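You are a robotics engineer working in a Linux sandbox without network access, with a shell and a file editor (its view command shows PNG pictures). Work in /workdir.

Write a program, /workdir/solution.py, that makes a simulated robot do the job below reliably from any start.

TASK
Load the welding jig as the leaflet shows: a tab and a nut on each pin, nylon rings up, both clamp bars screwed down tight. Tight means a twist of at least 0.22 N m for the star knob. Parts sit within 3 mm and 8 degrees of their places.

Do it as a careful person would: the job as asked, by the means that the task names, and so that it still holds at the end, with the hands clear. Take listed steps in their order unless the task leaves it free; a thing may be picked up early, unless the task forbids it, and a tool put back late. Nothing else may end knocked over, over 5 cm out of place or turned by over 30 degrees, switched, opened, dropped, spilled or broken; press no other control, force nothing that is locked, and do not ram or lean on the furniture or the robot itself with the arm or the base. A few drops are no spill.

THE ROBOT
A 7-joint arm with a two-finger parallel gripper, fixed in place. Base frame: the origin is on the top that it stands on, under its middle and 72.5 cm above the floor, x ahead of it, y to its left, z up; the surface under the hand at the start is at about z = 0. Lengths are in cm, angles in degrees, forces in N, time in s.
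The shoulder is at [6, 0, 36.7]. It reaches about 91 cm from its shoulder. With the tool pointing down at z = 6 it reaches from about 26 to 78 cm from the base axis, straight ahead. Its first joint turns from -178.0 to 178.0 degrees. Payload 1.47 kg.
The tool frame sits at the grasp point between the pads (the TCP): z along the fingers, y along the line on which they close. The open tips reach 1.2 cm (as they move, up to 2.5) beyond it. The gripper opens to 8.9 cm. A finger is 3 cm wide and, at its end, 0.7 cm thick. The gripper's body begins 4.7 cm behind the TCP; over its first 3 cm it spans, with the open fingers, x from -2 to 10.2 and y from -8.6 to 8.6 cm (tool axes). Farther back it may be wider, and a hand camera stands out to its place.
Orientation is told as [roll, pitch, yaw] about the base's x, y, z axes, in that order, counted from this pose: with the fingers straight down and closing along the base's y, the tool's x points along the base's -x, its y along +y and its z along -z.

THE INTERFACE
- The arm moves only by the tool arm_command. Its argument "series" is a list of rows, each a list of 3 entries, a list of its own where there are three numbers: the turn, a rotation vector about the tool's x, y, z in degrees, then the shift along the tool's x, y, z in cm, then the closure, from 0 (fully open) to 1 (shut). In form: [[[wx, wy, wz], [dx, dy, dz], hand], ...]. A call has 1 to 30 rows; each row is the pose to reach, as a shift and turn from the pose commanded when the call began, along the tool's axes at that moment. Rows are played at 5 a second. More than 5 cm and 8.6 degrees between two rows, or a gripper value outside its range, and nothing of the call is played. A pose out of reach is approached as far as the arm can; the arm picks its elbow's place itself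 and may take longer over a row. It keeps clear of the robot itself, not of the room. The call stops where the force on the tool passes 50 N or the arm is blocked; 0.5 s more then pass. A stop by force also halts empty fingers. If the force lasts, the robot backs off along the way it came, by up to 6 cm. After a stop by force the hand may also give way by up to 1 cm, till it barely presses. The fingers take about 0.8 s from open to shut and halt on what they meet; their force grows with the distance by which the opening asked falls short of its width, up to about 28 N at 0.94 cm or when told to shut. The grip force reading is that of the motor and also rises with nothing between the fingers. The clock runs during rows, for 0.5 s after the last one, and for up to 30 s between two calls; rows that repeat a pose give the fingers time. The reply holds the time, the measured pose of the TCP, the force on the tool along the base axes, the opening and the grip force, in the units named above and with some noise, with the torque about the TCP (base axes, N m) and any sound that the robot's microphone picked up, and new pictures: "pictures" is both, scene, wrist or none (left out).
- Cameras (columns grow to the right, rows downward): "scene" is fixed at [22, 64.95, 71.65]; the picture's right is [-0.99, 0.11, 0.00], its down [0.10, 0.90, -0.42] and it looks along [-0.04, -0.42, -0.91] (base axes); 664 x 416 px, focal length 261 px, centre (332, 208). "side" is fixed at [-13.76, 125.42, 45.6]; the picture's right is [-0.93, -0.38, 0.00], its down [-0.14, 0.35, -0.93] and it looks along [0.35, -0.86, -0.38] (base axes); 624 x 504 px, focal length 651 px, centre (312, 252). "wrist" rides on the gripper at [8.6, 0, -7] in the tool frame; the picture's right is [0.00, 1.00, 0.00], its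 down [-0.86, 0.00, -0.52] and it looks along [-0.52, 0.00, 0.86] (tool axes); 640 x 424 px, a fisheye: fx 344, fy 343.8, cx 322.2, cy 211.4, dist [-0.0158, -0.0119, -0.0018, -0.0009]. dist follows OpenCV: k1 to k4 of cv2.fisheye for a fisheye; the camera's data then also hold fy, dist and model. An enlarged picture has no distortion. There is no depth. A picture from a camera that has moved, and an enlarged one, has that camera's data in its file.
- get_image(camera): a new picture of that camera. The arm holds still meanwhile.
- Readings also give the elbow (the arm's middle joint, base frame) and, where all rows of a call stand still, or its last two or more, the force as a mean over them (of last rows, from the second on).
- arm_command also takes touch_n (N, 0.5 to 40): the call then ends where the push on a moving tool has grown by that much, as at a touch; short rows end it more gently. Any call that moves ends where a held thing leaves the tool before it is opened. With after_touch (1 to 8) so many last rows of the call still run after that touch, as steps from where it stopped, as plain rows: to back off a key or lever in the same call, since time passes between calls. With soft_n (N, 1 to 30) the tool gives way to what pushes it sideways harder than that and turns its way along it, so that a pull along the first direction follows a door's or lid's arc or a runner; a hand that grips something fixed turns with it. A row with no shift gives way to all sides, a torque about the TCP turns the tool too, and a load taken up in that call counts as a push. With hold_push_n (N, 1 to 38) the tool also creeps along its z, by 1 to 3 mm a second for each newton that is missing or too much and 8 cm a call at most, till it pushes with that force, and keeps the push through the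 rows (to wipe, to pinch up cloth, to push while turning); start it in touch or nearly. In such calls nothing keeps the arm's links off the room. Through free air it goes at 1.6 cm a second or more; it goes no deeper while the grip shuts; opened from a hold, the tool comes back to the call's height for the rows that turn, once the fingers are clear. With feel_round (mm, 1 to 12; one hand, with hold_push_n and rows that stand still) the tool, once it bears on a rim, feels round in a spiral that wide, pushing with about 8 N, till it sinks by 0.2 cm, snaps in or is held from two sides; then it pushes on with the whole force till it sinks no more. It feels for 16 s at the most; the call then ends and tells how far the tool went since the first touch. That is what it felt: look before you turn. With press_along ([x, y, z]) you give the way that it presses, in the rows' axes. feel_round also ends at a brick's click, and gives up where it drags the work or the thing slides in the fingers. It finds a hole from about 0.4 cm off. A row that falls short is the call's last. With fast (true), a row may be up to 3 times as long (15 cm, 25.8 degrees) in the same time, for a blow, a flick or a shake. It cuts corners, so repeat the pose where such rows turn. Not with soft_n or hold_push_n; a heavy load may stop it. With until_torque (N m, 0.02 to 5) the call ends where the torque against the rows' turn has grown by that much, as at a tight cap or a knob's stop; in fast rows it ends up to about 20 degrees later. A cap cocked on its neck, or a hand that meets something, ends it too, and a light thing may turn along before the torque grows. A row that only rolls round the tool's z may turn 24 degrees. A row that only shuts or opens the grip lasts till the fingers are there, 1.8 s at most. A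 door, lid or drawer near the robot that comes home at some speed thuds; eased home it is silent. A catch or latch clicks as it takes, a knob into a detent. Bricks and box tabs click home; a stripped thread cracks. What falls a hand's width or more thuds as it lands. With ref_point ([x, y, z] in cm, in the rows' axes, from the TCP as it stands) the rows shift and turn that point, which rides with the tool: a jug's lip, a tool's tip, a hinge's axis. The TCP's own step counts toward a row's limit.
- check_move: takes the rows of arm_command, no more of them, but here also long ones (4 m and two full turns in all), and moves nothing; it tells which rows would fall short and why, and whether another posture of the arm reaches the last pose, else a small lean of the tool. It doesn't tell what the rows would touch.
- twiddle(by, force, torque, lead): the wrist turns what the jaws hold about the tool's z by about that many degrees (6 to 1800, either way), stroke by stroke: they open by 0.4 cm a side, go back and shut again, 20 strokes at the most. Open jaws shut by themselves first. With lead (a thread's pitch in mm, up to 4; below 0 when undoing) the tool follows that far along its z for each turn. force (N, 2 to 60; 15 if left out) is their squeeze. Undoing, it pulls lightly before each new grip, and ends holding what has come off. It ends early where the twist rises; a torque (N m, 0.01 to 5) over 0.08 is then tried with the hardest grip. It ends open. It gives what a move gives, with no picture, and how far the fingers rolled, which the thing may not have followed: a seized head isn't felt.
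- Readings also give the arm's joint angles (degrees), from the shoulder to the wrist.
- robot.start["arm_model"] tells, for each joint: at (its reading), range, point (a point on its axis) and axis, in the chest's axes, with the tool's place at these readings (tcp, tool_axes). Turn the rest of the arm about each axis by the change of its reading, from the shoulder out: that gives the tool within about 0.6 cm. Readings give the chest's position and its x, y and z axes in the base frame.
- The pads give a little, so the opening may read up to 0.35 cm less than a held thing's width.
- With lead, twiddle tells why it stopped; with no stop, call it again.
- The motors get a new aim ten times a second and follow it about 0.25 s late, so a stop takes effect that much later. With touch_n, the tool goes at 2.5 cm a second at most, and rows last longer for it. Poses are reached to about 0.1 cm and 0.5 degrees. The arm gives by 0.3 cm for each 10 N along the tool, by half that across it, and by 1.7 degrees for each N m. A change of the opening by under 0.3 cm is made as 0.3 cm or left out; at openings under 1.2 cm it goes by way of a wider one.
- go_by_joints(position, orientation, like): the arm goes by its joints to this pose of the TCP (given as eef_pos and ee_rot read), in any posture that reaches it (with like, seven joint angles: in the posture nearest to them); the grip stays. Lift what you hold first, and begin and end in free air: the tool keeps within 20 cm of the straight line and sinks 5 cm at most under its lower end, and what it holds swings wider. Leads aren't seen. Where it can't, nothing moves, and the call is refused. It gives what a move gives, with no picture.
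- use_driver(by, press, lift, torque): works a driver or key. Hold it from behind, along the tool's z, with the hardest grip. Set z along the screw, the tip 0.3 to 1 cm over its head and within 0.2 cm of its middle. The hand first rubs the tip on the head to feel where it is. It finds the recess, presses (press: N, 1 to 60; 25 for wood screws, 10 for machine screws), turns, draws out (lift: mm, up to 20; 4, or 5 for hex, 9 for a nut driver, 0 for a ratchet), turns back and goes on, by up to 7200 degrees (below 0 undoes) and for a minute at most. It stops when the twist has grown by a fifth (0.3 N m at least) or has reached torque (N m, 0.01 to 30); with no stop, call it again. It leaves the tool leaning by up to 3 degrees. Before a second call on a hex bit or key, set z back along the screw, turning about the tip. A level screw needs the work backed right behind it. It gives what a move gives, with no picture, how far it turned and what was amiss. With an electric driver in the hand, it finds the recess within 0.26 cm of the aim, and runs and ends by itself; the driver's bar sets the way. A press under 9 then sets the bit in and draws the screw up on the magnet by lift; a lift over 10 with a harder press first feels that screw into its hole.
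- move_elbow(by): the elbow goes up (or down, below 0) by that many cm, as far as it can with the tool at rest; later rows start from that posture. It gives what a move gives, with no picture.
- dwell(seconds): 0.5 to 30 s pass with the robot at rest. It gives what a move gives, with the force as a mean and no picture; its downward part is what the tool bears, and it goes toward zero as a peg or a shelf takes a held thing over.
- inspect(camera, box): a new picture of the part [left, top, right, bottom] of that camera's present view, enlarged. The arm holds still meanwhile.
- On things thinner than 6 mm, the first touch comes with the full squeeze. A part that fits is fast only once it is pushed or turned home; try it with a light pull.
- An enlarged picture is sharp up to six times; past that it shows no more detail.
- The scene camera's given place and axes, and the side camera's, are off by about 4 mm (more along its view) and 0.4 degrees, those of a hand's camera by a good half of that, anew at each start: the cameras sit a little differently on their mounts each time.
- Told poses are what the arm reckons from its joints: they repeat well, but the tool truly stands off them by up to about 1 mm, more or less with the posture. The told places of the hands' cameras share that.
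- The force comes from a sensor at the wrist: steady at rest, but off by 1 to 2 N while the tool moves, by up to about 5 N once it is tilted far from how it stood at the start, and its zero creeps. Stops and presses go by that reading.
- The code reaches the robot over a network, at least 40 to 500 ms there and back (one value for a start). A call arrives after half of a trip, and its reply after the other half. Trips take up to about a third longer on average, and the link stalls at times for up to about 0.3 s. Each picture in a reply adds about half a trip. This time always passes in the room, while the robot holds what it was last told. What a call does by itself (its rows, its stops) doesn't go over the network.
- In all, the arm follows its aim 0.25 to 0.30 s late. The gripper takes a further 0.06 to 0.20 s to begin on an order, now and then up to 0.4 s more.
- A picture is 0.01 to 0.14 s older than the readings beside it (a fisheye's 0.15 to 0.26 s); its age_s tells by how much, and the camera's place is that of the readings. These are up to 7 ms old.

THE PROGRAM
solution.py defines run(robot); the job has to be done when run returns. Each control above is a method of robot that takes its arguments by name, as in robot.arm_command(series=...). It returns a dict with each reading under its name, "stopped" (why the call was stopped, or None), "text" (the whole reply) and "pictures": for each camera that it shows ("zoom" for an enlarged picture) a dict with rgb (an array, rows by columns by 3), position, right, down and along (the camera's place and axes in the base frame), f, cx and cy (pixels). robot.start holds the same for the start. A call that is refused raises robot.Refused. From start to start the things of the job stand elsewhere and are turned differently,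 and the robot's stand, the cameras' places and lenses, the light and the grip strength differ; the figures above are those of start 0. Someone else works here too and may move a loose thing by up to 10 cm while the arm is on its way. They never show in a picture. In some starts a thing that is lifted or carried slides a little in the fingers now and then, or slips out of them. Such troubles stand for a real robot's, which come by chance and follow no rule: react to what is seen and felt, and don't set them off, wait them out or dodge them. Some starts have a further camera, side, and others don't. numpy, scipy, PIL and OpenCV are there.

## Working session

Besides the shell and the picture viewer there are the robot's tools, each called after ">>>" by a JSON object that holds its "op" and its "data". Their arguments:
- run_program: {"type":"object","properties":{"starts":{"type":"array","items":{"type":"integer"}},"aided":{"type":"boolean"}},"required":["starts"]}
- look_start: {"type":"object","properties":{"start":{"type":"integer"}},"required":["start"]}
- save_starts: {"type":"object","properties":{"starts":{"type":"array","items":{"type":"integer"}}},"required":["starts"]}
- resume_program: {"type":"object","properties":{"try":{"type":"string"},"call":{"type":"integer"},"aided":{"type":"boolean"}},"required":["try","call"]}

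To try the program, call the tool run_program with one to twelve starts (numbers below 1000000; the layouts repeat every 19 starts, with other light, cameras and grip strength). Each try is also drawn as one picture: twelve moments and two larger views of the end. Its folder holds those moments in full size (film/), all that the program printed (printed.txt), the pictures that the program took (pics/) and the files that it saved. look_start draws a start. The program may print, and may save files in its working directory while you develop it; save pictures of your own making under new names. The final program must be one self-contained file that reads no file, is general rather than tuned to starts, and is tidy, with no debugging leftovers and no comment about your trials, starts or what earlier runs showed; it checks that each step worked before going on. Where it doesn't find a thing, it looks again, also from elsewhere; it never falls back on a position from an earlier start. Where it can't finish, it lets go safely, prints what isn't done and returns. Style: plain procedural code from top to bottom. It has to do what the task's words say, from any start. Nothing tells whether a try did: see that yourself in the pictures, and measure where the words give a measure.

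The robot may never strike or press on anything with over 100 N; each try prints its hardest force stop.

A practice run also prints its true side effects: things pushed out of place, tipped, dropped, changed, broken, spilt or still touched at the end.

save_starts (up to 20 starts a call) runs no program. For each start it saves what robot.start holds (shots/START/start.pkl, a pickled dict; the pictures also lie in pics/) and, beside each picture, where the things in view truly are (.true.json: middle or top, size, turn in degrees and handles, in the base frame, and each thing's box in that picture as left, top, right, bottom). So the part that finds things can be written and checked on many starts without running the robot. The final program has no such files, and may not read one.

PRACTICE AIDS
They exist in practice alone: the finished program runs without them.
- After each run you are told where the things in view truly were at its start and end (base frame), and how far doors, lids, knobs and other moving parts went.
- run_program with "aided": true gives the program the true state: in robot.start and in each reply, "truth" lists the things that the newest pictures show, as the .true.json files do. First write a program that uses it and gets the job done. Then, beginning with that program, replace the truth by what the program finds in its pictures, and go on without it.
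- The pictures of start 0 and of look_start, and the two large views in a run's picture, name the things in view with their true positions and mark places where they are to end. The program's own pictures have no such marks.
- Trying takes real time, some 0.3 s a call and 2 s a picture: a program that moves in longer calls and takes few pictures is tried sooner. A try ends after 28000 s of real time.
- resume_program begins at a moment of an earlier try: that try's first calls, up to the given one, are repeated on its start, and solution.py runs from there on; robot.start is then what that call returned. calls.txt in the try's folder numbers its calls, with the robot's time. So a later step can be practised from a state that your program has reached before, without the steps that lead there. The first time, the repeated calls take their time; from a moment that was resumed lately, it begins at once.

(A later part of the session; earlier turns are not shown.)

```bash
cd /workdir && ls && wc -l src/* && cat src/10_head* src/15_const* src/60_arm* src/70_move*
```

```text
dev
lst.py
pics
runs
sheet.py
shots
solution.py
src
start0
tmp
   14 src/10_head.py
   45 src/15_const.py
  105 src/20_geom.py
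  166 src/30_shapes.py
  131 src/40_fit.py
  160 src/50_find.py
  125 src/60_arm.py
  215 src/70_move.py
   69 src/75_jig.py
  155 src/78_survey.py
  190 src/80_plan.py
  285 src/85_act.py
   40 src/90_run.py
 1700 total
"""Load the welding jig: four tabs, four nuts, two clamp bars, two star knobs.

Lengths are in cm and angles in degrees. A pose is a 4 x 4 matrix in the base
frame. Things are found in pictures of the hand camera, and are located by
fitting the edges of their shapes.
"""
import functools
import itertools

import cv2
import numpy as np
from scipy import ndimage
from scipy.spatial.transform import Rotation

# The jig, in its own frame: x along the row of pins, y toward the fence, z up from the bench.
PINS = (-12.5, -4.5, 4.5, 12.5)
STUDS = (-8.5, 8.5)
STUD_Y, STUD_RADIUS, STUD_TOP = 2.05, 0.385, 5.9
PIN_RADIUS, PIN_TOP = 0.385, 5.0
PAD, PAD_TOP = (1.38, 2.87), 2.8
PLATE, PLATE_TOP = (16.9, -5.45, 5.9), 1.6
FENCE, FENCE_TOP = (15.0, 3.0, 4.17), 3.7
SCREW = (0.48, 1.73)

LEAFLET_SLOPE = 60.0
CARTON_TOP = 10.0
RISER_TOP, BOARD_TOP = 2.0, 0.8
SYMMETRY = {"tab": 180, "nut": 60, "bar": 180, "knob": 60}
HALF_SIZE = {"tab": (2.9, 2.0, 0.3), "nut": (0.95, 0.82, 0.6), "bar": (5.5, 0.9, 0.7), "knob": (1.8, 1.8, 1.35)}
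NEEDED = {"tab": 4, "bar": 2, "knob": 2, "nut": 4}
SEAT_HEIGHT = {"tab": 3.1, "nut": 4.0, "bar": 4.1, "knob": 6.85}
FENCE_GAP = {"tab": 0.06, "nut": 0, "bar": 0.02, "knob": 0}
KNOB_TRAVEL, THREAD_PITCH_MM, TIGHTENING_TORQUE = 0.7, 1.25, 0.4
STAR_HEIGHT, HUB_HEIGHT, HUB_WIDTH = 0.8, -1.0, 1.77
DEPTHS = {"tab": (0.6, 0.18), "nut": (0.45, 0.2), "bar": (0.25, -0.12), "knob": (1.0, 0.5, 0.3)}
LEANS = {"tab": ((0, 15, -15, 30, -30, 50, -50), (0, 15, -15, 30, -30, 50, -50, 70, -70, 90)),
         "bar": ((0, 8, -8, 16, -16, 25, -25), (0, 30, 60, 90, 120, 150))}
TILTS = (0, 10, -10, 20, -20, 30, -28, -35, -40, 40, 50, 58)
SKEWS = {"tab": (0,), "nut": (0, 15, -15), "bar": (0, 15, -15, 28, -28), "knob": (0,)}
ROLLS = {"tab": (0,), "nut": (0, 8, -8), "bar": (0, 12, -12, 20, -20, 30, -30), "knob": (0, 12, -12, 20, -20)}
OFFSETS = {"tab": (0, 0.8, -0.8, 1.5, -1.5, 2.4, -2.4), "nut": (0, 0.7, -0.7), "bar": (0, 1, -1, 2.5, -2.5, 4, -4), "knob": (0, 0.7, -0.7)}
SET_DOWN_TURNS = [(tilt, 0) for tilt in range(-40, 61, 2)] + [(0, 45), (0, -45)]
REGRASP_COST, HOPELESS_COST = 35, 600
GOOD_FIT, CLOSE_FIT, FAIR_FIT, FAINT_FIT = 0.5, 0.45, 0.4, 0.22
LIFT, DRAG = 4.0, 4.0
FISHEYE_RIM = 335
SAFE_HEIGHT = 33.0

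# The robot.
SHOULDER = np.array([6.0, 0.0, 36.7])
WRIST_LENGTH = 24.7
FOREARM_RADIUS = 6.5
EASY_FOLD = 166
JOINT_RESERVE = np.array([6, 3, 5, 0.5, 8, 5, 12])
TOOL_DOWN = np.diag([-1.0, 1.0, -1.0])
FULL_OPENING = 8.92
TRAVEL_MARGIN = 1.0


# ---------------------------------------------------------------- reach and clearance

def arm_pose(model, joints):
    """Tool pose at these joint angles, with a point on each joint's axis and the axes."""
    turns = Rotation.from_rotvec(model["axis"] * (joints - model["at"])[:, None], degrees=True).as_matrix()
    T, points, axes = np.eye(4), [], []
    for turn, point, axis in zip(turns, model["point"], model["axis"]):
        points.append(T[:3, :3] @ point + T[:3, 3])
        axes.append(T[:3, :3] @ axis)
        step = np.eye(4)
        step[:3, :3], step[:3, 3] = turn, point - turn @ point
        T = T @ step
    return T @ model["tool"], np.array(points), np.array(axes)


def read_arm_model(start):
    told, chest = start["arm_model"], np.array(start["chest position"])
    tool = pose(np.array(told["tcp"]) + chest)
    tool[:3, :3] = Rotation.from_matrix(np.array(told["tool_axes"]).T).as_matrix()
    return {"at": np.array(told["at"]), "range": np.array(told["range"]), "tool": tool,
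            "point": np.array(told["point"]) + chest, "axis": unit(np.array(told["axis"]))}


def twist_of(tool):
    """Where the camera points, counted from straight away from the first joint."""
    wrist = apply(tool, (0, 0, -WRIST_LENGTH))
    return wrap(bearing(tool[:3, 1]) + 90 - bearing(wrist - SHOULDER))


def posture(job, tool):
    """Joint angles with the elbow straight up that reach the pose with some reserve, or None."""
    model = job["model"]
    joints = np.array([bearing(apply(tool, (0, 0, -WRIST_LENGTH)) - SHOULDER), 25, 0, 120, 0, 35, -twist_of(tool)])
    used = [0, 1, 3, 4, 5, 6]
    for _ in range(30):
        now, points, axes = arm_pose(model, joints)
        miss = np.r_[tool[:3, 3] - now[:3, 3], 20 * np.radians(turn_of(tool @ inverse(now)))]
        if norm(miss) < 0.15:
            inside = (joints > model["range"][:, 0] + JOINT_RESERVE) & (joints < model["range"][:, 1] - JOINT_RESERVE)
            return joints if inside.all() else None
        slope = np.hstack([np.cross(axes, now[:3, 3] - points), 20 * axes])[used].T
        step = np.degrees(np.linalg.solve(slope.T @ slope + 2 * np.eye(6), slope.T @ miss))
        joints[used] += step * min(1, 25 / np.abs(step).max())
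    return None


def strain(job, tool):
    """A cost for poses so near the robot that the elbow folds fully, where the arm moves less truly."""
    joints = posture(job, tool)
    return 100 if joints is None else 3 * max(0, joints[3] - EASY_FOLD)


def box_points(xs, ys, zs, step):
    ticks = [np.linspace(low, high, int(np.ceil(abs(high - low) / step)) + 1) for low, high in (xs, ys, zs)]
    return np.stack(np.meshgrid(*ticks), -1).reshape(-1, 3)


@functools.lru_cache(maxsize=64)
def hand_points(width):
    """Points that fill the fingers, the gripper and its camera, in the tool frame."""
    tip, inner = finger_reach(width), width / 2
    finger = np.vstack([box_points((-1.5, 1.5), (inner, inner + 0.7), (tip - 2.2, tip), 0.75),
                        box_points((-1.2, 1.2), (inner + 1.35, inner + 1.35), (tip - 3.7, tip - 1.3), 0.8),
                        box_points((-1.6, 1.6), (inner, inner + 1.9), (tip - 5.2, tip - 3.8), 1.6),
                        box_points((-1, 1), (inner + 3, max(6.3, inner + 4.2)), (tip - 7.5, tip - 5.8), 2)])
    return np.vstack([finger, finger * (1, -1, 1), box_points((-2.2, 2.2), (-6, 6), (-8, -4.7), 3),
                      box_points((-3.8, 3.8), (-5.5, 5.5), (-17, -11), 4), box_points((-5.6, -5.6), (-2, 2), (-13, -8), 3),
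                      box_points((7.4, 10.6), (-2.2, 2.2), (-11, -6.3), 2.4), box_points((-4, 4), (-4, 4), (-29, -21), 4)])


def obstacle(planes, margin, own=False):
    return {"planes": planes, "margin": margin, "own": own}


def robot_body():
    """The robot's own foot, slab, column and mast."""
    pieces = [(polygon(12, 12), 0, 7, 0.4), (rectangle(-14.5, 14, -14, 21), 7, 10, 0.5),
              (polygon(7, 12, 6, 0), 10, 44, 1.0), (polygon(6, 8, -8, 15), 10, 130, 2.0)]
    return [obstacle(solid(outline, bottom, top), margin, own=True) for outline, bottom, top, margin in pieces]


def clearance(points, obstacles):
    """Least distance of the points from the obstacles, beyond the margin that each needs."""
    least = np.inf
    middle = points.mean(0)
    radius = norm(points - middle).max()
    for thing in obstacles:
        planes = thing["planes"]
        if (planes[:, :3] @ middle - planes[:, 3]).max() - radius - thing["margin"] < least:
            least = min(least, (points @ planes[:, :3].T - planes[:, 3]).max(1).min() - thing["margin"])
    return least


def surroundings(job, without=None):
    """Everything that the hand has to keep clear of."""
    things = job["fixed"] + [obstacle(np.array([(0, 0, 1.0, 0)]), 0.05)]
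    if job["jig"] is not None:
        things = things + [obstacle(moved_solid(job["jig"], planes), 0.05) for planes in JIG["solids"]]
    for part in job["parts"]:
        if part is not without and part is not job["held"]:
            things = things + [obstacle(planes, 0.05 if part["seated"] else 0.25) for planes in solids_of(part)]
    return things


def solids_of(part):
    return [moved_solid(part["T"], planes) for planes in SHAPES[part["kind"]]["solids"]]


def part_points(kind, T):
    return apply(T, SHAPES[kind]["edges"][::3, :3])


def room_at(job, tool, widths, obstacles):
    """Clearance of the hand and the forearm at this pose; far below zero where the arm can't get there."""
    room = min(clearance(apply(tool, hand_points(round(width, 1))), obstacles) for width in widths)
    if room < 0:
        return room
    joints = posture(job, tool)
    if joints is None:
        return -10.0
    points = arm_pose(job["model"], joints)[1]
    forearm = np.linspace(points[3], points[5], 8)
    return min(room, clearance(forearm, [thing for thing in obstacles if not thing["own"]]) - FOREARM_RADIUS)


# ---------------------------------------------------------------- moving the arm

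def take_reading(job, reply, planned=None):
    """Note a reply. The commanded pose is the planned one, or where the tool is if it fell short of that."""
    tool = pose(reply["eef_pos"])
    tool[:3, :3] = Rotation.from_euler("xyz", reply["ee_rot"], degrees=True).as_matrix() @ TOOL_DOWN
    job.update(reply=reply, tool=tool, width=reply["width"], commanded=tool)
    if planned is not None and not reply["stopped"] and is_near(planned, tool, 0.35, 1.5):
        job["commanded"] = between(planned, tool, 0.25)
    return reply


def is_near(first, second, distance, angle):
    return norm(first[:3, 3] - second[:3, 3]) <= distance and norm(turn_of(inverse(first) @ second)) <= angle


def between(first, second, share):
    step = inverse(first) @ second
    return first @ pose(share * step[:3, 3], share * turn_of(step))


def stepped(start, waypoints, stride):
    """Poses through the waypoints, at most a stride and 8 degrees apart."""
    poses = []
    for goal in waypoints:
        step = inverse(start) @ goal
        count = int(max(1, np.ceil(norm(step[:3, 3]) / stride), np.ceil(norm(turn_of(step)) / 8)))
        poses += [between(start, goal, (i + 1) / count) for i in range(count)]
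        start = goal
    return poses


def rows_for(start, poses, opening):
    """Rows for the arm; a turn is counted on past half a circle."""
    rows, turn = [], np.zeros(3)
    for T in poses:
        step = inverse(start) @ T
        short = turn_of(step)
        turn = min((short, short - 360 * unit(short)), key=lambda option: norm(option - turn))
        rows.append([turn.tolist(), step[:3, 3].tolist(), float(np.clip(1 - opening / FULL_OPENING, 0, 1))])
    return rows


def follow(job, waypoints, stride=4.5, **options):
    """Move through the waypoints. True if the tool got to the last one without a stop."""
    poses = stepped(job["commanded"], waypoints, stride)
    if "touch_n" not in options:
        poses.append(poses[-1])
    while poses:
        start = job["commanded"]
        count = next((i for i, T in enumerate(poses[:30]) if not is_near(start, T, np.inf, 160)), min(30, len(poses)))
        reply = job["robot"].arm_command(series=rows_for(start, poses[:count], job["opening"]), **options)
        take_reading(job, reply, poses[count - 1])
        if reply["stopped"] or not is_near(poses[count - 1], job["tool"], 0.8, 3):
            return False
        poses = poses[count:] and stepped(job["commanded"], poses[count:], stride + 0.3)
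    return True


def home_in(job, tool, heights):
    """Come down on a pose in stages, each time making up for what the arm missed. Returns the last sideways miss."""
    for height in heights:
        follow(job, [raised(tool, height)], 0.5)
        job["commanded"] = job["tool"]
    return norm((job["tool"] - tool)[:2, 3])


def set_opening(job, opening):
    """Open or shut the fingers with the arm at rest."""
    job["opening"] = opening
    here = job["commanded"]
    take_reading(job, job["robot"].arm_command(series=rows_for(here, [here] * 3, opening)), here)


def opinion(job, waypoints):
    """What the robot says about following the waypoints from where it is."""
    poses = waypoints[:-1][::-(-len(waypoints) // 28)] + waypoints[-1:]
    try:
        return job["robot"].check_move(series=rows_for(job["commanded"], poses, job["opening"]))["text"]
    except job["robot"].Refused:
        return "would fall short"


def in_reach(job, waypoints):
    return "fall short" not in opinion(job, waypoints)


def attainable(job, tool):
    """Close to its own body, only the robot can tell whether any posture reaches a pose."""
    return norm((tool[:3, 3] - SHOULDER)[:2]) > 32 or "no clear posture" not in opinion(job, [tool])


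def route(start, goal, height, bow):
    """Up to the height, across (straight, or bowed round the first joint) and down to the goal."""
    def described(tool):
        azimuth = bearing(tool[:3, 1]) + 90
        outward = bearing(apply(tool, (0, 0, -WRIST_LENGTH)) - SHOULDER)
        slant = turn_of(inverse(hand_pose((0, 0, 0), azimuth)) @ tool)
        return np.r_[tool[:2, 3], bearing(tool[:3, 3] - SHOULDER), norm((tool[:3, 3] - SHOULDER)[:2]),
                     outward + twist_of(tool), max(height, tool[2, 3]), slant]

    first, last = described(start), described(goal)
    count = int(np.ceil(max(norm(last[:2] - first[:2]) / 3.5, abs(last[4] - first[4]) / 7.5, norm(last[6:] - first[6:]) / 7.5, 1)))
    across = []
    for now in np.linspace(first, last, count + 1):
        xy = (1 - bow) * now[:2] + bow * (SHOULDER + now[3] * heading(now[2]))[:2]
        across.append(hand_pose((*xy, now[5]), now[4]) @ pose(turn=now[6:]))
    return stepped(start, across[:1], 3)[:-1], across, stepped(across[-1], [goal], 3)


def route_room(job, up, across, down, obstacles):
    other = hand_points(round(job["opening"], 1)) if job["held"] is None else part_points(job["held"]["kind"], job["grip"])
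    points = np.vstack([hand_points(round(job["width"], 1)), other])
    rooms = [clearance(apply(T, points), obstacles) for T in up + down + across[:1] + across[-1:]]
    return min(rooms + [clearance(apply(T, points), obstacles) - TRAVEL_MARGIN for T in across[1:-1]])


def travel(job, goal, onward=()):
    """Take the lowest clear route to the goal, from which the arm can follow the onward poses. True if it got there."""
    obstacles, onward = surroundings(job), stepped(goal, onward, 2)
    if is_near(job["commanded"], goal, 1.0, 8) and in_reach(job, [goal] + onward):
        return follow(job, [goal])
    for attempt in range(2):
        lowest = min(job["commanded"][2, 3], goal[2, 3])
        for height in [lowest] + [h for h in (7, 9, 11, 13, 16, 20, 26, 34) if h > lowest]:
            for bow in (0, 1, -0.7):
                up, across, down = route(job["commanded"], goal, height, bow)
                if route_room(job, up, across, down, obstacles) >= 0 and in_reach(job, up + across + down + onward):
                    return follow(job, up + across[:1] + across + across[-1:] + down, 4.5 if job["held"] is None else 2.5)
        if attempt or not straighten_arm(job):
            break
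    return False


def joint_steps(postures, step):
    """Postures along straight lines in joint space, with no joint turning by more than the step."""
    return [now for first, second in zip(postures, postures[1:])
            for now in np.linspace(first, second, int(np.ceil(np.abs(second - first).max() / step)) + 1)[1:]]


def is_contorted(job, limit):
    """True if upper arm or forearm is rolled by more than the limit from the plain posture."""
    return np.abs(job["reply"]["joint angles"][2:5:2]).max() > limit


def straighten_arm(job):
    """Rise, and bring elbow and wrist back to their plain posture. True if that worked."""
    obstacles = surroundings(job)

    def room(postures):
        return min([6] + [clearance(apply(arm_pose(job["model"], joints)[0], hand_points(FULL_OPENING)), obstacles) for joints in postures])

    # With joints 2 and 6 at zero, the joints on either side of them can trade their turns without a swing.
    stretched = max((np.array([angle, 0, 0, 130, 0, 0, 0]) for angle in range(-100, 101, 10)),
                    key=lambda joints: 20 * room([joints]) - abs(joints[0] - bearing(job["tool"][:3, 3] - SHOULDER)))
    high = hand_pose((*(SHOULDER + 42 * heading(stretched[0]))[:2], SAFE_HEIGHT + 3), stretched[0])
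    follow(job, sum(route(job["commanded"], high, high[2, 3], 1), []), 2.5)
    now, plain = np.array(job["reply"]["joint angles"]), posture(job, high)
    if np.abs(now - plain).max() < 15:
        return True
    ways = [[now, plain]]
    for order in itertools.permutations((1, 3, 5)):
        ways.append([np.where(np.isin(range(7), order[:done]), stretched, now) for done in range(4)] + [stretched, plain])
    rooms = [room(joint_steps(way, 5)) for way in ways]
    if max(rooms) < 0:
        return False
    for joints in joint_steps(ways[np.argmax(rooms)], 40):
        tool = arm_pose(job["model"], joints)[0]
        angles = Rotation.from_matrix(tool[:3, :3] @ TOOL_DOWN).as_euler("xyz", degrees=True)
        try:
            reply = job["robot"].go_by_joints(position=tool[:3, 3].tolist(), orientation=angles.tolist(), like=joints.tolist())
        except job["robot"].Refused:
            continue
        if take_reading(job, reply)["stopped"]:
            return False
    return is_near(high, job["tool"], 2, 5)


def photograph(job, point=None, radius=None):
    """A picture from the hand camera; given a point and a radius, that part enlarged."""
    robot = job["robot"]
    if point is None:
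        picture = robot.get_image(camera="wrist")["pictures"]["wrist"]
    else:
        lens = dict(job["lens"], T=job["tool"] @ job["mount"])
        height, width = lens["rgb"].shape[:2]
        half = int(np.clip(radius * pixels_per_cm(lens, point), 50, height / 2))
        x, y = np.clip(project(lens, point), half, (width - half, height - half)).astype(int).tolist()
        picture = robot.inspect(camera="wrist", box=[x - half, y - half, x + half, y + half])["pictures"]["zoom"]
    view = make_view(picture)
    view["T"] = view["told"] @ job["mount error"]
    view["blocks"] = finger_solids(job["tool"], job["width"])
    return view


def with_blocks(job, view, without=None):
    """The view, told about all known things that may hide a part."""
    edge_field(view)
    return dict(view, blocks=view["blocks"] + [thing["planes"] for thing in surroundings(job, without)])


def look_at(job, target, distance, lowest=0.0, twists=(0, 35, -35, 70, -70, 110, -110, 150, -150), slanted=False):
    """Put the camera at this distance from the target, looking down on it (straight or slanted) as reach and room allow."""
    obstacles = surroundings(job)
    outward = bearing(target - SHOULDER)
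    for tilt, twist in itertools.product((3, 45, -9, 21, 57, 67) if slanted else (21, 33, 45, 3, 57, -9, 67), twists):
        tool = hand_pose((0, 0, 0), outward + twist, tilt)
        sight = tool[:3, :3] @ job["mount"][:3, :3] @ unit(np.array([0, -0.15, 1]))
        tool[:3, 3] = target - distance * sight - apply(tool, job["mount"][:3, 3])
        tool[2, 3] = max(tool[2, 3], lowest)
        if room_at(job, tool, [job["opening"]], obstacles) > TRAVEL_MARGIN and travel(job, tool):
            return True
    return False
```

```bash
cd /workdir && cat src/85_act* src/90_run*
```

```text
# ---------------------------------------------------------------- handling the parts

def lose(job, part, where):
    """A part isn't where it was thought to be: forget it, get the hand clear and look for it."""
    job["parts"] = [other for other in job["parts"] if other is not part]
    job["held"] = None
    if job["tool"][2, 3] < 10:
        job["opening"] = min(job["width"] + 0.8, FULL_OPENING)
        follow(job, [raised(job["commanded"], 3)], 0.5, touch_n=10)
    seek_part(job, part["kind"], np.r_[where[:2], 0])


def still_held(job):
    """True if the fingers still have the part, even if it has turned in them; if not, it is looked for."""
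    if job["held"] is not None and abs(job["width"] - job["held width"]) > 0.4:
        set_opening(job, 0)
        job.update({"held width": job["width"], "direct": False})
        if job["width"] < 0.4:
            lose(job, job["held"], (job["tool"] @ job["grip"])[:3, 3])
    return job["held"] is not None


def hover_over(job, part, seat):
    """Plan a grasp, go above it and look again, until plan and hand agree. Returns the plan, or None."""
    if is_contorted(job, 105):
        straighten_arm(job)
    for look in range(6):
        plan = plan_grasp(job, part, seat)
        if plan is None:
            return None
        job["opening"] = plan["opening"]
        if look and is_near(plan["hover"], job["commanded"], 0.8, 8):
            return plan
        if not travel(job, plan["hover"], [plan["tool"]] + plan["exit"]):
            part.setdefault("failed", []).append(plan["tool"])
            return None
        if not look_again(job, part):
            job["misses"].append(part["T"])
            lose(job, part, part["T"][:3, 3])
            return None
    return None


def pick(job, part, seat):
    """Take a loose part. True if it is in the fingers, lifted."""
    plan = hover_over(job, part, seat)
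    if plan is None:
        return False
    follow(job, [plan["hover"]])
    follow(job, [between(plan["tool"], plan["hover"], 0.5)], 0.5, touch_n=5)
    job["commanded"] = job["tool"]
    if not job["reply"]["stopped"] and not follow(job, [plan["tool"]], 0.4, touch_n=5):
        follow(job, [raised(job["commanded"], 0.15)])
    if is_near(plan["tool"], job["tool"], 0.45, 3):
        set_opening(job, 0)
    if not plan["width"] - 0.45 < job["width"] < plan["spread"] + 0.4:
        part.setdefault("failed", []).append(plan["tool"])
        set_opening(job, plan["opening"])
        follow(job, [plan["hover"]], 2)
        return False
    grip = inverse(job["tool"]) @ plan["tool"] @ plan["grip"]
    job.update({"held": part, "grip": grip, "held width": job["width"], "direct": plan["direct"]})
    lifted = follow(job, plan["exit"], 0.5, touch_n=12)
    if still_held(job) and not lifted and job["tool"][2, 3] < plan["exit"][-1][2, 3] - 1:
        follow(job, [plan["tool"]], 0.5, touch_n=12)
        let_go(job, plan["opening"] - job["width"], LIFT)
        part.setdefault("failed", []).append(plan["tool"])
    return job["held"] is not None


def dislodge(job, part):
    """Drag a part that can't be taken where it lies into the open, if that can be done, and locate it anew."""
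    plan, place = plan_drag(job, part), part["T"][:3, 3]
    job["misses"].append(part["T"])
    if plan is not None:
        tool, shift = plan
        job["opening"] = 0
        if travel(job, raised(tool, LIFT), [tool, pose(shift) @ tool]) and not follow(job, [raised(tool, -1.5)], 0.3, touch_n=3):
            here = job["commanded"]
            rows = rows_for(here, [here] * 3 + stepped(here, [pose(shift) @ here], 0.3), 0)
            take_reading(job, job["robot"].arm_command(series=rows, hold_push_n=6, press_along=downward(job)))
            place = place + shift
    lose(job, part, place)


def downward(job):
    return (job["commanded"][:3, :3].T @ (0, 0, -1)).tolist()


def check_grip(job):
    """Measure how the part sits in the fingers. True if it was seen there."""
    kind, tool = job["held"]["kind"], job["tool"]
    shape, axes = SHAPES[kind], tool[:3, :3]
    expected = tool @ job["grip"]
    view = photograph(job, expected[:3, 3], 0.8 * norm(HALF_SIZE[kind]) + 1.2)
    twist = 8 if kind == "knob" else 1.5
    starts = [nudged(expected, np.r_[0, 0, 0, 0, turn, 0], axes) for turn in range(-30, 31, 5)]
    near = search(view, shape, [expected], grid(axes[:, 0], axes[:, 1], 0.25, 0.04), 0.04)
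    far = search(view, shape, starts, grid(axes[:, 0], axes[:, 2], 1.5, 0.08), 0.06, keep=4)
    fits = [fit([view], shape, T, [0.3, 0.1, 0.03, 0.5, 0.7, twist], 0.12, axes) for T in near]
    for T in far:
        T, quality = fit([view], shape, T, [0.4, 0.2, 0.4, 1, 6, twist], 0.2, axes)
        fits.append((T, quality - 0.05))
    T, quality = max(fits, key=lambda entry: entry[1], default=(expected, 0))
    if quality > GOOD_FIT - 0.1:
        job["grip"] = inverse(tool) @ T
    job["held"]["T"] = tool @ job["grip"]
    return quality > GOOD_FIT - 0.1


def jig_correction(job, seat):
    """The small shift by which the jig is seen off its known pose from here."""
    view = photograph(job, seat[:3, 3], 9)
    view["blocks"] += [planes for part in job["parts"] for planes in solids_of(part)]
    here = flat(*seat[:3, 3])
    T, quality = fit([view], JIG, job["jig"], [0.08, 0.08, 0.04, 0, 0, 0.02], 0.15)
    return pose((T @ inverse(job["jig"]) @ here)[:3, 3] - seat[:3, 3]) if quality > 0.4 else np.eye(4)


def let_go(job, spare, rise):
    """Open the fingers a little and lift them off the part."""
    job["held"].update(T=job["tool"] @ job["grip"], quality=1)
    job["held"] = None
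    set_opening(job, job["width"] + spare)
    return follow(job, [raised(job["commanded"], rise)], 1.5)


def set_down(job, seat):
    """Put the held part on the bench, to take it again in a better way."""
    part = job["held"]
    tool = plan_set_down(job, seat)
    if tool is None:
        return False
    arrived = travel(job, raised(tool, LIFT), [tool])
    if not still_held(job) or not arrived:
        return False
    follow(job, [raised(tool, 1.5)], 0.5, touch_n=4) and follow(job, [raised(tool, -0.5)], 0.15, touch_n=3)
    if not still_held(job):
        return False
    lean = off_upright(part["kind"], job["tool"] @ job["grip"])
    let_go(job, 1.5, LIFT)
    part["T"] = flat(*part["T"][:2, 3], 0, bearing(part["T"][:3, 0])) @ RESTS[part["kind"]][0]
    part["failed"] = []
    if lean > 10:
        lose(job, part, part["T"][:3, 3])
    return True


def lower_on_seat(job, goal):
    """Slide the held part down its pin or stud. Returns the height that it still lacks."""
    kind = job["held"]["kind"]
    tool, entry = goal @ inverse(job["grip"]), seating_height(kind)

    def lacking():
        return (job["tool"] @ job["grip"])[2, 3] - goal[2, 3]

    if home_in(job, tool, (entry + 0.9, entry + 0.6, entry + 0.35)) > 0.25:
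        return lacking()
    follow(job, [raised(tool, -0.25)], 0.12, touch_n=4)
    on_line = norm((job["tool"] - tool)[:2, 3]) < 0.25
    if lacking() > 0.15 and job["width"] > job["held width"] - 0.4 and on_line and kind != "tab":
        rows = rows_for(np.eye(4), [np.eye(4)] * 15, job["opening"])
        take_reading(job, job["robot"].arm_command(series=rows, hold_push_n=8, feel_round=3, press_along=downward(job)))
        if lacking() > 0.15:
            follow(job, [raised(job["commanded"], -lacking() - 0.25)], 0.12, touch_n=5)
    return lacking()


def put_on_seat(job, seat):
    """Carry the held part over its seat and lower it. True once it is let go there."""
    kind = job["held"]["kind"]
    clear = seating_height(kind) + 1.3
    for _ in range(4):
        goal = plan_seating(job, kind, job["grip"], job["width"], seat, surroundings(job), job["commanded"])
        if goal is None:
            return False
        tool = goal @ inverse(job["grip"])
        arrived = travel(job, raised(tool, clear), [tool])
        if not (still_held(job) and arrived and job["direct"] and check_grip(job)):
            return False
        tool = goal @ inverse(job["grip"])
        if not is_near(raised(tool, clear), job["commanded"], 0.6, 4) or room_at(job, tool, [job["width"]], surroundings(job)) < -0.1:
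            continue
        off_fence = pose(-FENCE_GAP[kind] * job["jig"][:3, 1])
        lacking = lower_on_seat(job, off_fence @ jig_correction(job, seat) @ goal)
        if lacking < 0.25 or job["width"] < job["held width"] - 0.4:
            let_go(job, job["held width"] + 0.7 - job["width"], seating_height(kind) + 2.5)
            return True
        follow(job, [raised(job["commanded"], clear - lacking)], 1)
    return False


def sits_on(kind, T, seat):
    turn = abs(wrap((bearing(T[:3, 0]) - bearing(seat[:3, 0])) * 360 / SYMMETRY[kind])) * SYMMETRY[kind] / 360
    return norm((T - seat)[:3, 3]) < 0.26 and off_upright(kind, T) < 6 and (turn < 6 or kind == "knob")


def check_seated(job, part, seat):
    """Look at a part on the jig. True if it sits in its place."""
    kind = part["kind"]
    shape = SHAPES[kind]
    view = with_blocks(job, photograph(job, seat[:3, 3], 0.8 * norm(HALF_SIZE[kind]) + 1.5), part)
    turns = range(0, 60, 5) if SYMMETRY[kind] == 60 else range(-8, 9, 2)
    heights = np.arange(-1, 2.4, 0.06)[:, None] * (0, 0, 1)
    likely = search(view, shape, [seat @ flat(0, 0, 0, turn) for turn in turns], heights, 0.06)
    fits = [fit([view], shape, T, [0.08, 0.08, 0.3, 2, 2, 4], 0.15) for T in likely]
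    needed = max([FAIR_FIT] + [quality - 0.06 for _, quality in fits])
    seated = [T for T, quality in fits if quality > needed and sits_on(kind, T, seat)]
    part.update(seated=bool(seated), T=seated[0] if seated else part["T"])
    return part["seated"]


def next_part(job, kind, seat):
    """The loose part to take next: one that lies in the way of the seat, else the nearest that gave no trouble."""
    def distance(part):
        return norm((part["T"] - seat)[:2, 3])

    loose = [part for part in job["parts"] if part["kind"] == kind and not part["seated"]]
    in_the_way = [part for part in loose if over_jig(job, part["T"]) and distance(part) < 2 * HALF_SIZE[kind][0]]
    return min(in_the_way or loose, key=lambda part: distance(part) + 100 * part.get("troubles", 0), default=None)


def fill(job, kind, seat):
    """Bring a part of this kind onto the seat. Returns the part, or None."""
    for _ in range(24):
        part = job["held"] or next_part(job, kind, seat)
        if part is None:
            if not (missing(job, kind) and seek_part(job, kind, seat[:3, 3])):
                return None
        elif job["held"] is None and sits_on(kind, part["T"], seat):
            part["seated"] = True
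            return part
        elif job["held"] is None and not pick(job, part, seat):
            part["troubles"] = part.get("troubles", 0) + 1
            if part["troubles"] >= 3 and any(part is other for other in job["parts"]):
                dislodge(job, part)
        elif job["direct"] and put_on_seat(job, seat):
            if check_seated(job, part, seat):
                return part
            lose(job, part, seat[:3, 3])
        elif job["held"] is not None:
            set_down(job, seat)
    return None


def screw_down(job, knob):
    """Take a knob that sits on its stud and turn it. True if the twist rose to the tightening torque."""
    star, width = apply(knob["T"], (0, 0, STAR_HEIGHT)), 2 * HALF_SIZE["knob"][0]
    job["opening"] = width + 1.4
    if is_contorted(job, 45):
        straighten_arm(job)
    for twist in (90, 60, 120, 30, 0, -60):
        tool = grasp_pose(star, bearing(star - SHOULDER) + twist, width, DEPTHS["knob"][0])
        if posture(job, tool) is not None and travel(job, raised(tool, LIFT), [tool]):
            break
    else:
        return False
    tight = False
    if follow(job, [tool], 0.4, touch_n=5):
        for _ in range(8):
            reply = take_reading(job, job["robot"].twiddle(by=720, force=15, torque=TIGHTENING_TORQUE, lead=THREAD_PITCH_MM))
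            if reply["stopped"]:
                tight = "rose to the torque" in reply["stopped"]
                break
        knob["T"] = raised(knob["T"], job["tool"][2, 3] - tool[2, 3])
    set_opening(job, FULL_OPENING)
    follow(job, [raised(job["commanded"], LIFT)], 1.5)
    return tight


def tighten(job, knob, seat):
    """True once a knob is tight and is seen to be down on its bar."""
    return any(screw_down(job, knob) and check_seated(job, knob, raised(seat, -KNOB_TRAVEL)) for _ in range(4))


def stand_clear(job):
    """Put down whatever is still held, and lift the hand away."""
    if job["held"] is not None:
        set_down(job, job["tool"])
    if job["held"] is not None:
        follow(job, [raised(job["commanded"], -job["tool"][2, 3])], 0.4, touch_n=4)
        let_go(job, 1.0, LIFT)
    follow(job, [raised(job["commanded"], 8)], 1.5, touch_n=10)


# ---------------------------------------------------------------- the job

def start_job(robot):
    job = {"robot": robot, "model": read_arm_model(robot.start), "opening": FULL_OPENING, "fixed": robot_body(),
           "jig": None, "parts": [], "misses": [], "held": None, "grip": None, "mount error": np.eye(4)}
    take_reading(job, robot.start)
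    job["lens"] = make_view(robot.start["pictures"]["wrist"])
    job["mount"] = inverse(job["tool"]) @ job["lens"]["T"]
    return job


def load_jig(job):
    """Do the leaflet's steps in order. Returns what isn't done, or None."""
    if not find_jig(job):
        return "the jig wasn't found"
    if not find_leaflet(job):
        return "the leaflet wasn't found"
    if not calibrate(job):
        return "the jig couldn't be measured"
    if not survey(job):
        return "the board with the tabs wasn't found"
    for kind in ("tab", "nut", "bar", "knob"):
        for x, y in [(x, 0) for x in PINS] if kind in ("tab", "nut") else [(x, STUD_Y) for x in STUDS]:
            seat = job["jig"] @ flat(x, y, SEAT_HEIGHT[kind], 90 if kind == "tab" else 0)
            part = fill(job, kind, seat)
            if part is None:
                return f"the {kind} at {x} cm along the jig isn't in place"
            if kind == "knob" and not tighten(job, part, seat):
                return f"the knob at {x} cm along the jig isn't tight"
    return None


def run(robot):
    job = start_job(robot)
    try:
        trouble = load_jig(job)
    except robot.Refused as refusal:
        trouble = f"the jig isn't fully loaded, as the robot refused a move ({refusal})"
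    stand_clear(job)
    print(f"Not done: {trouble}." if trouble else "The jig is loaded and both knobs are tight.")
```

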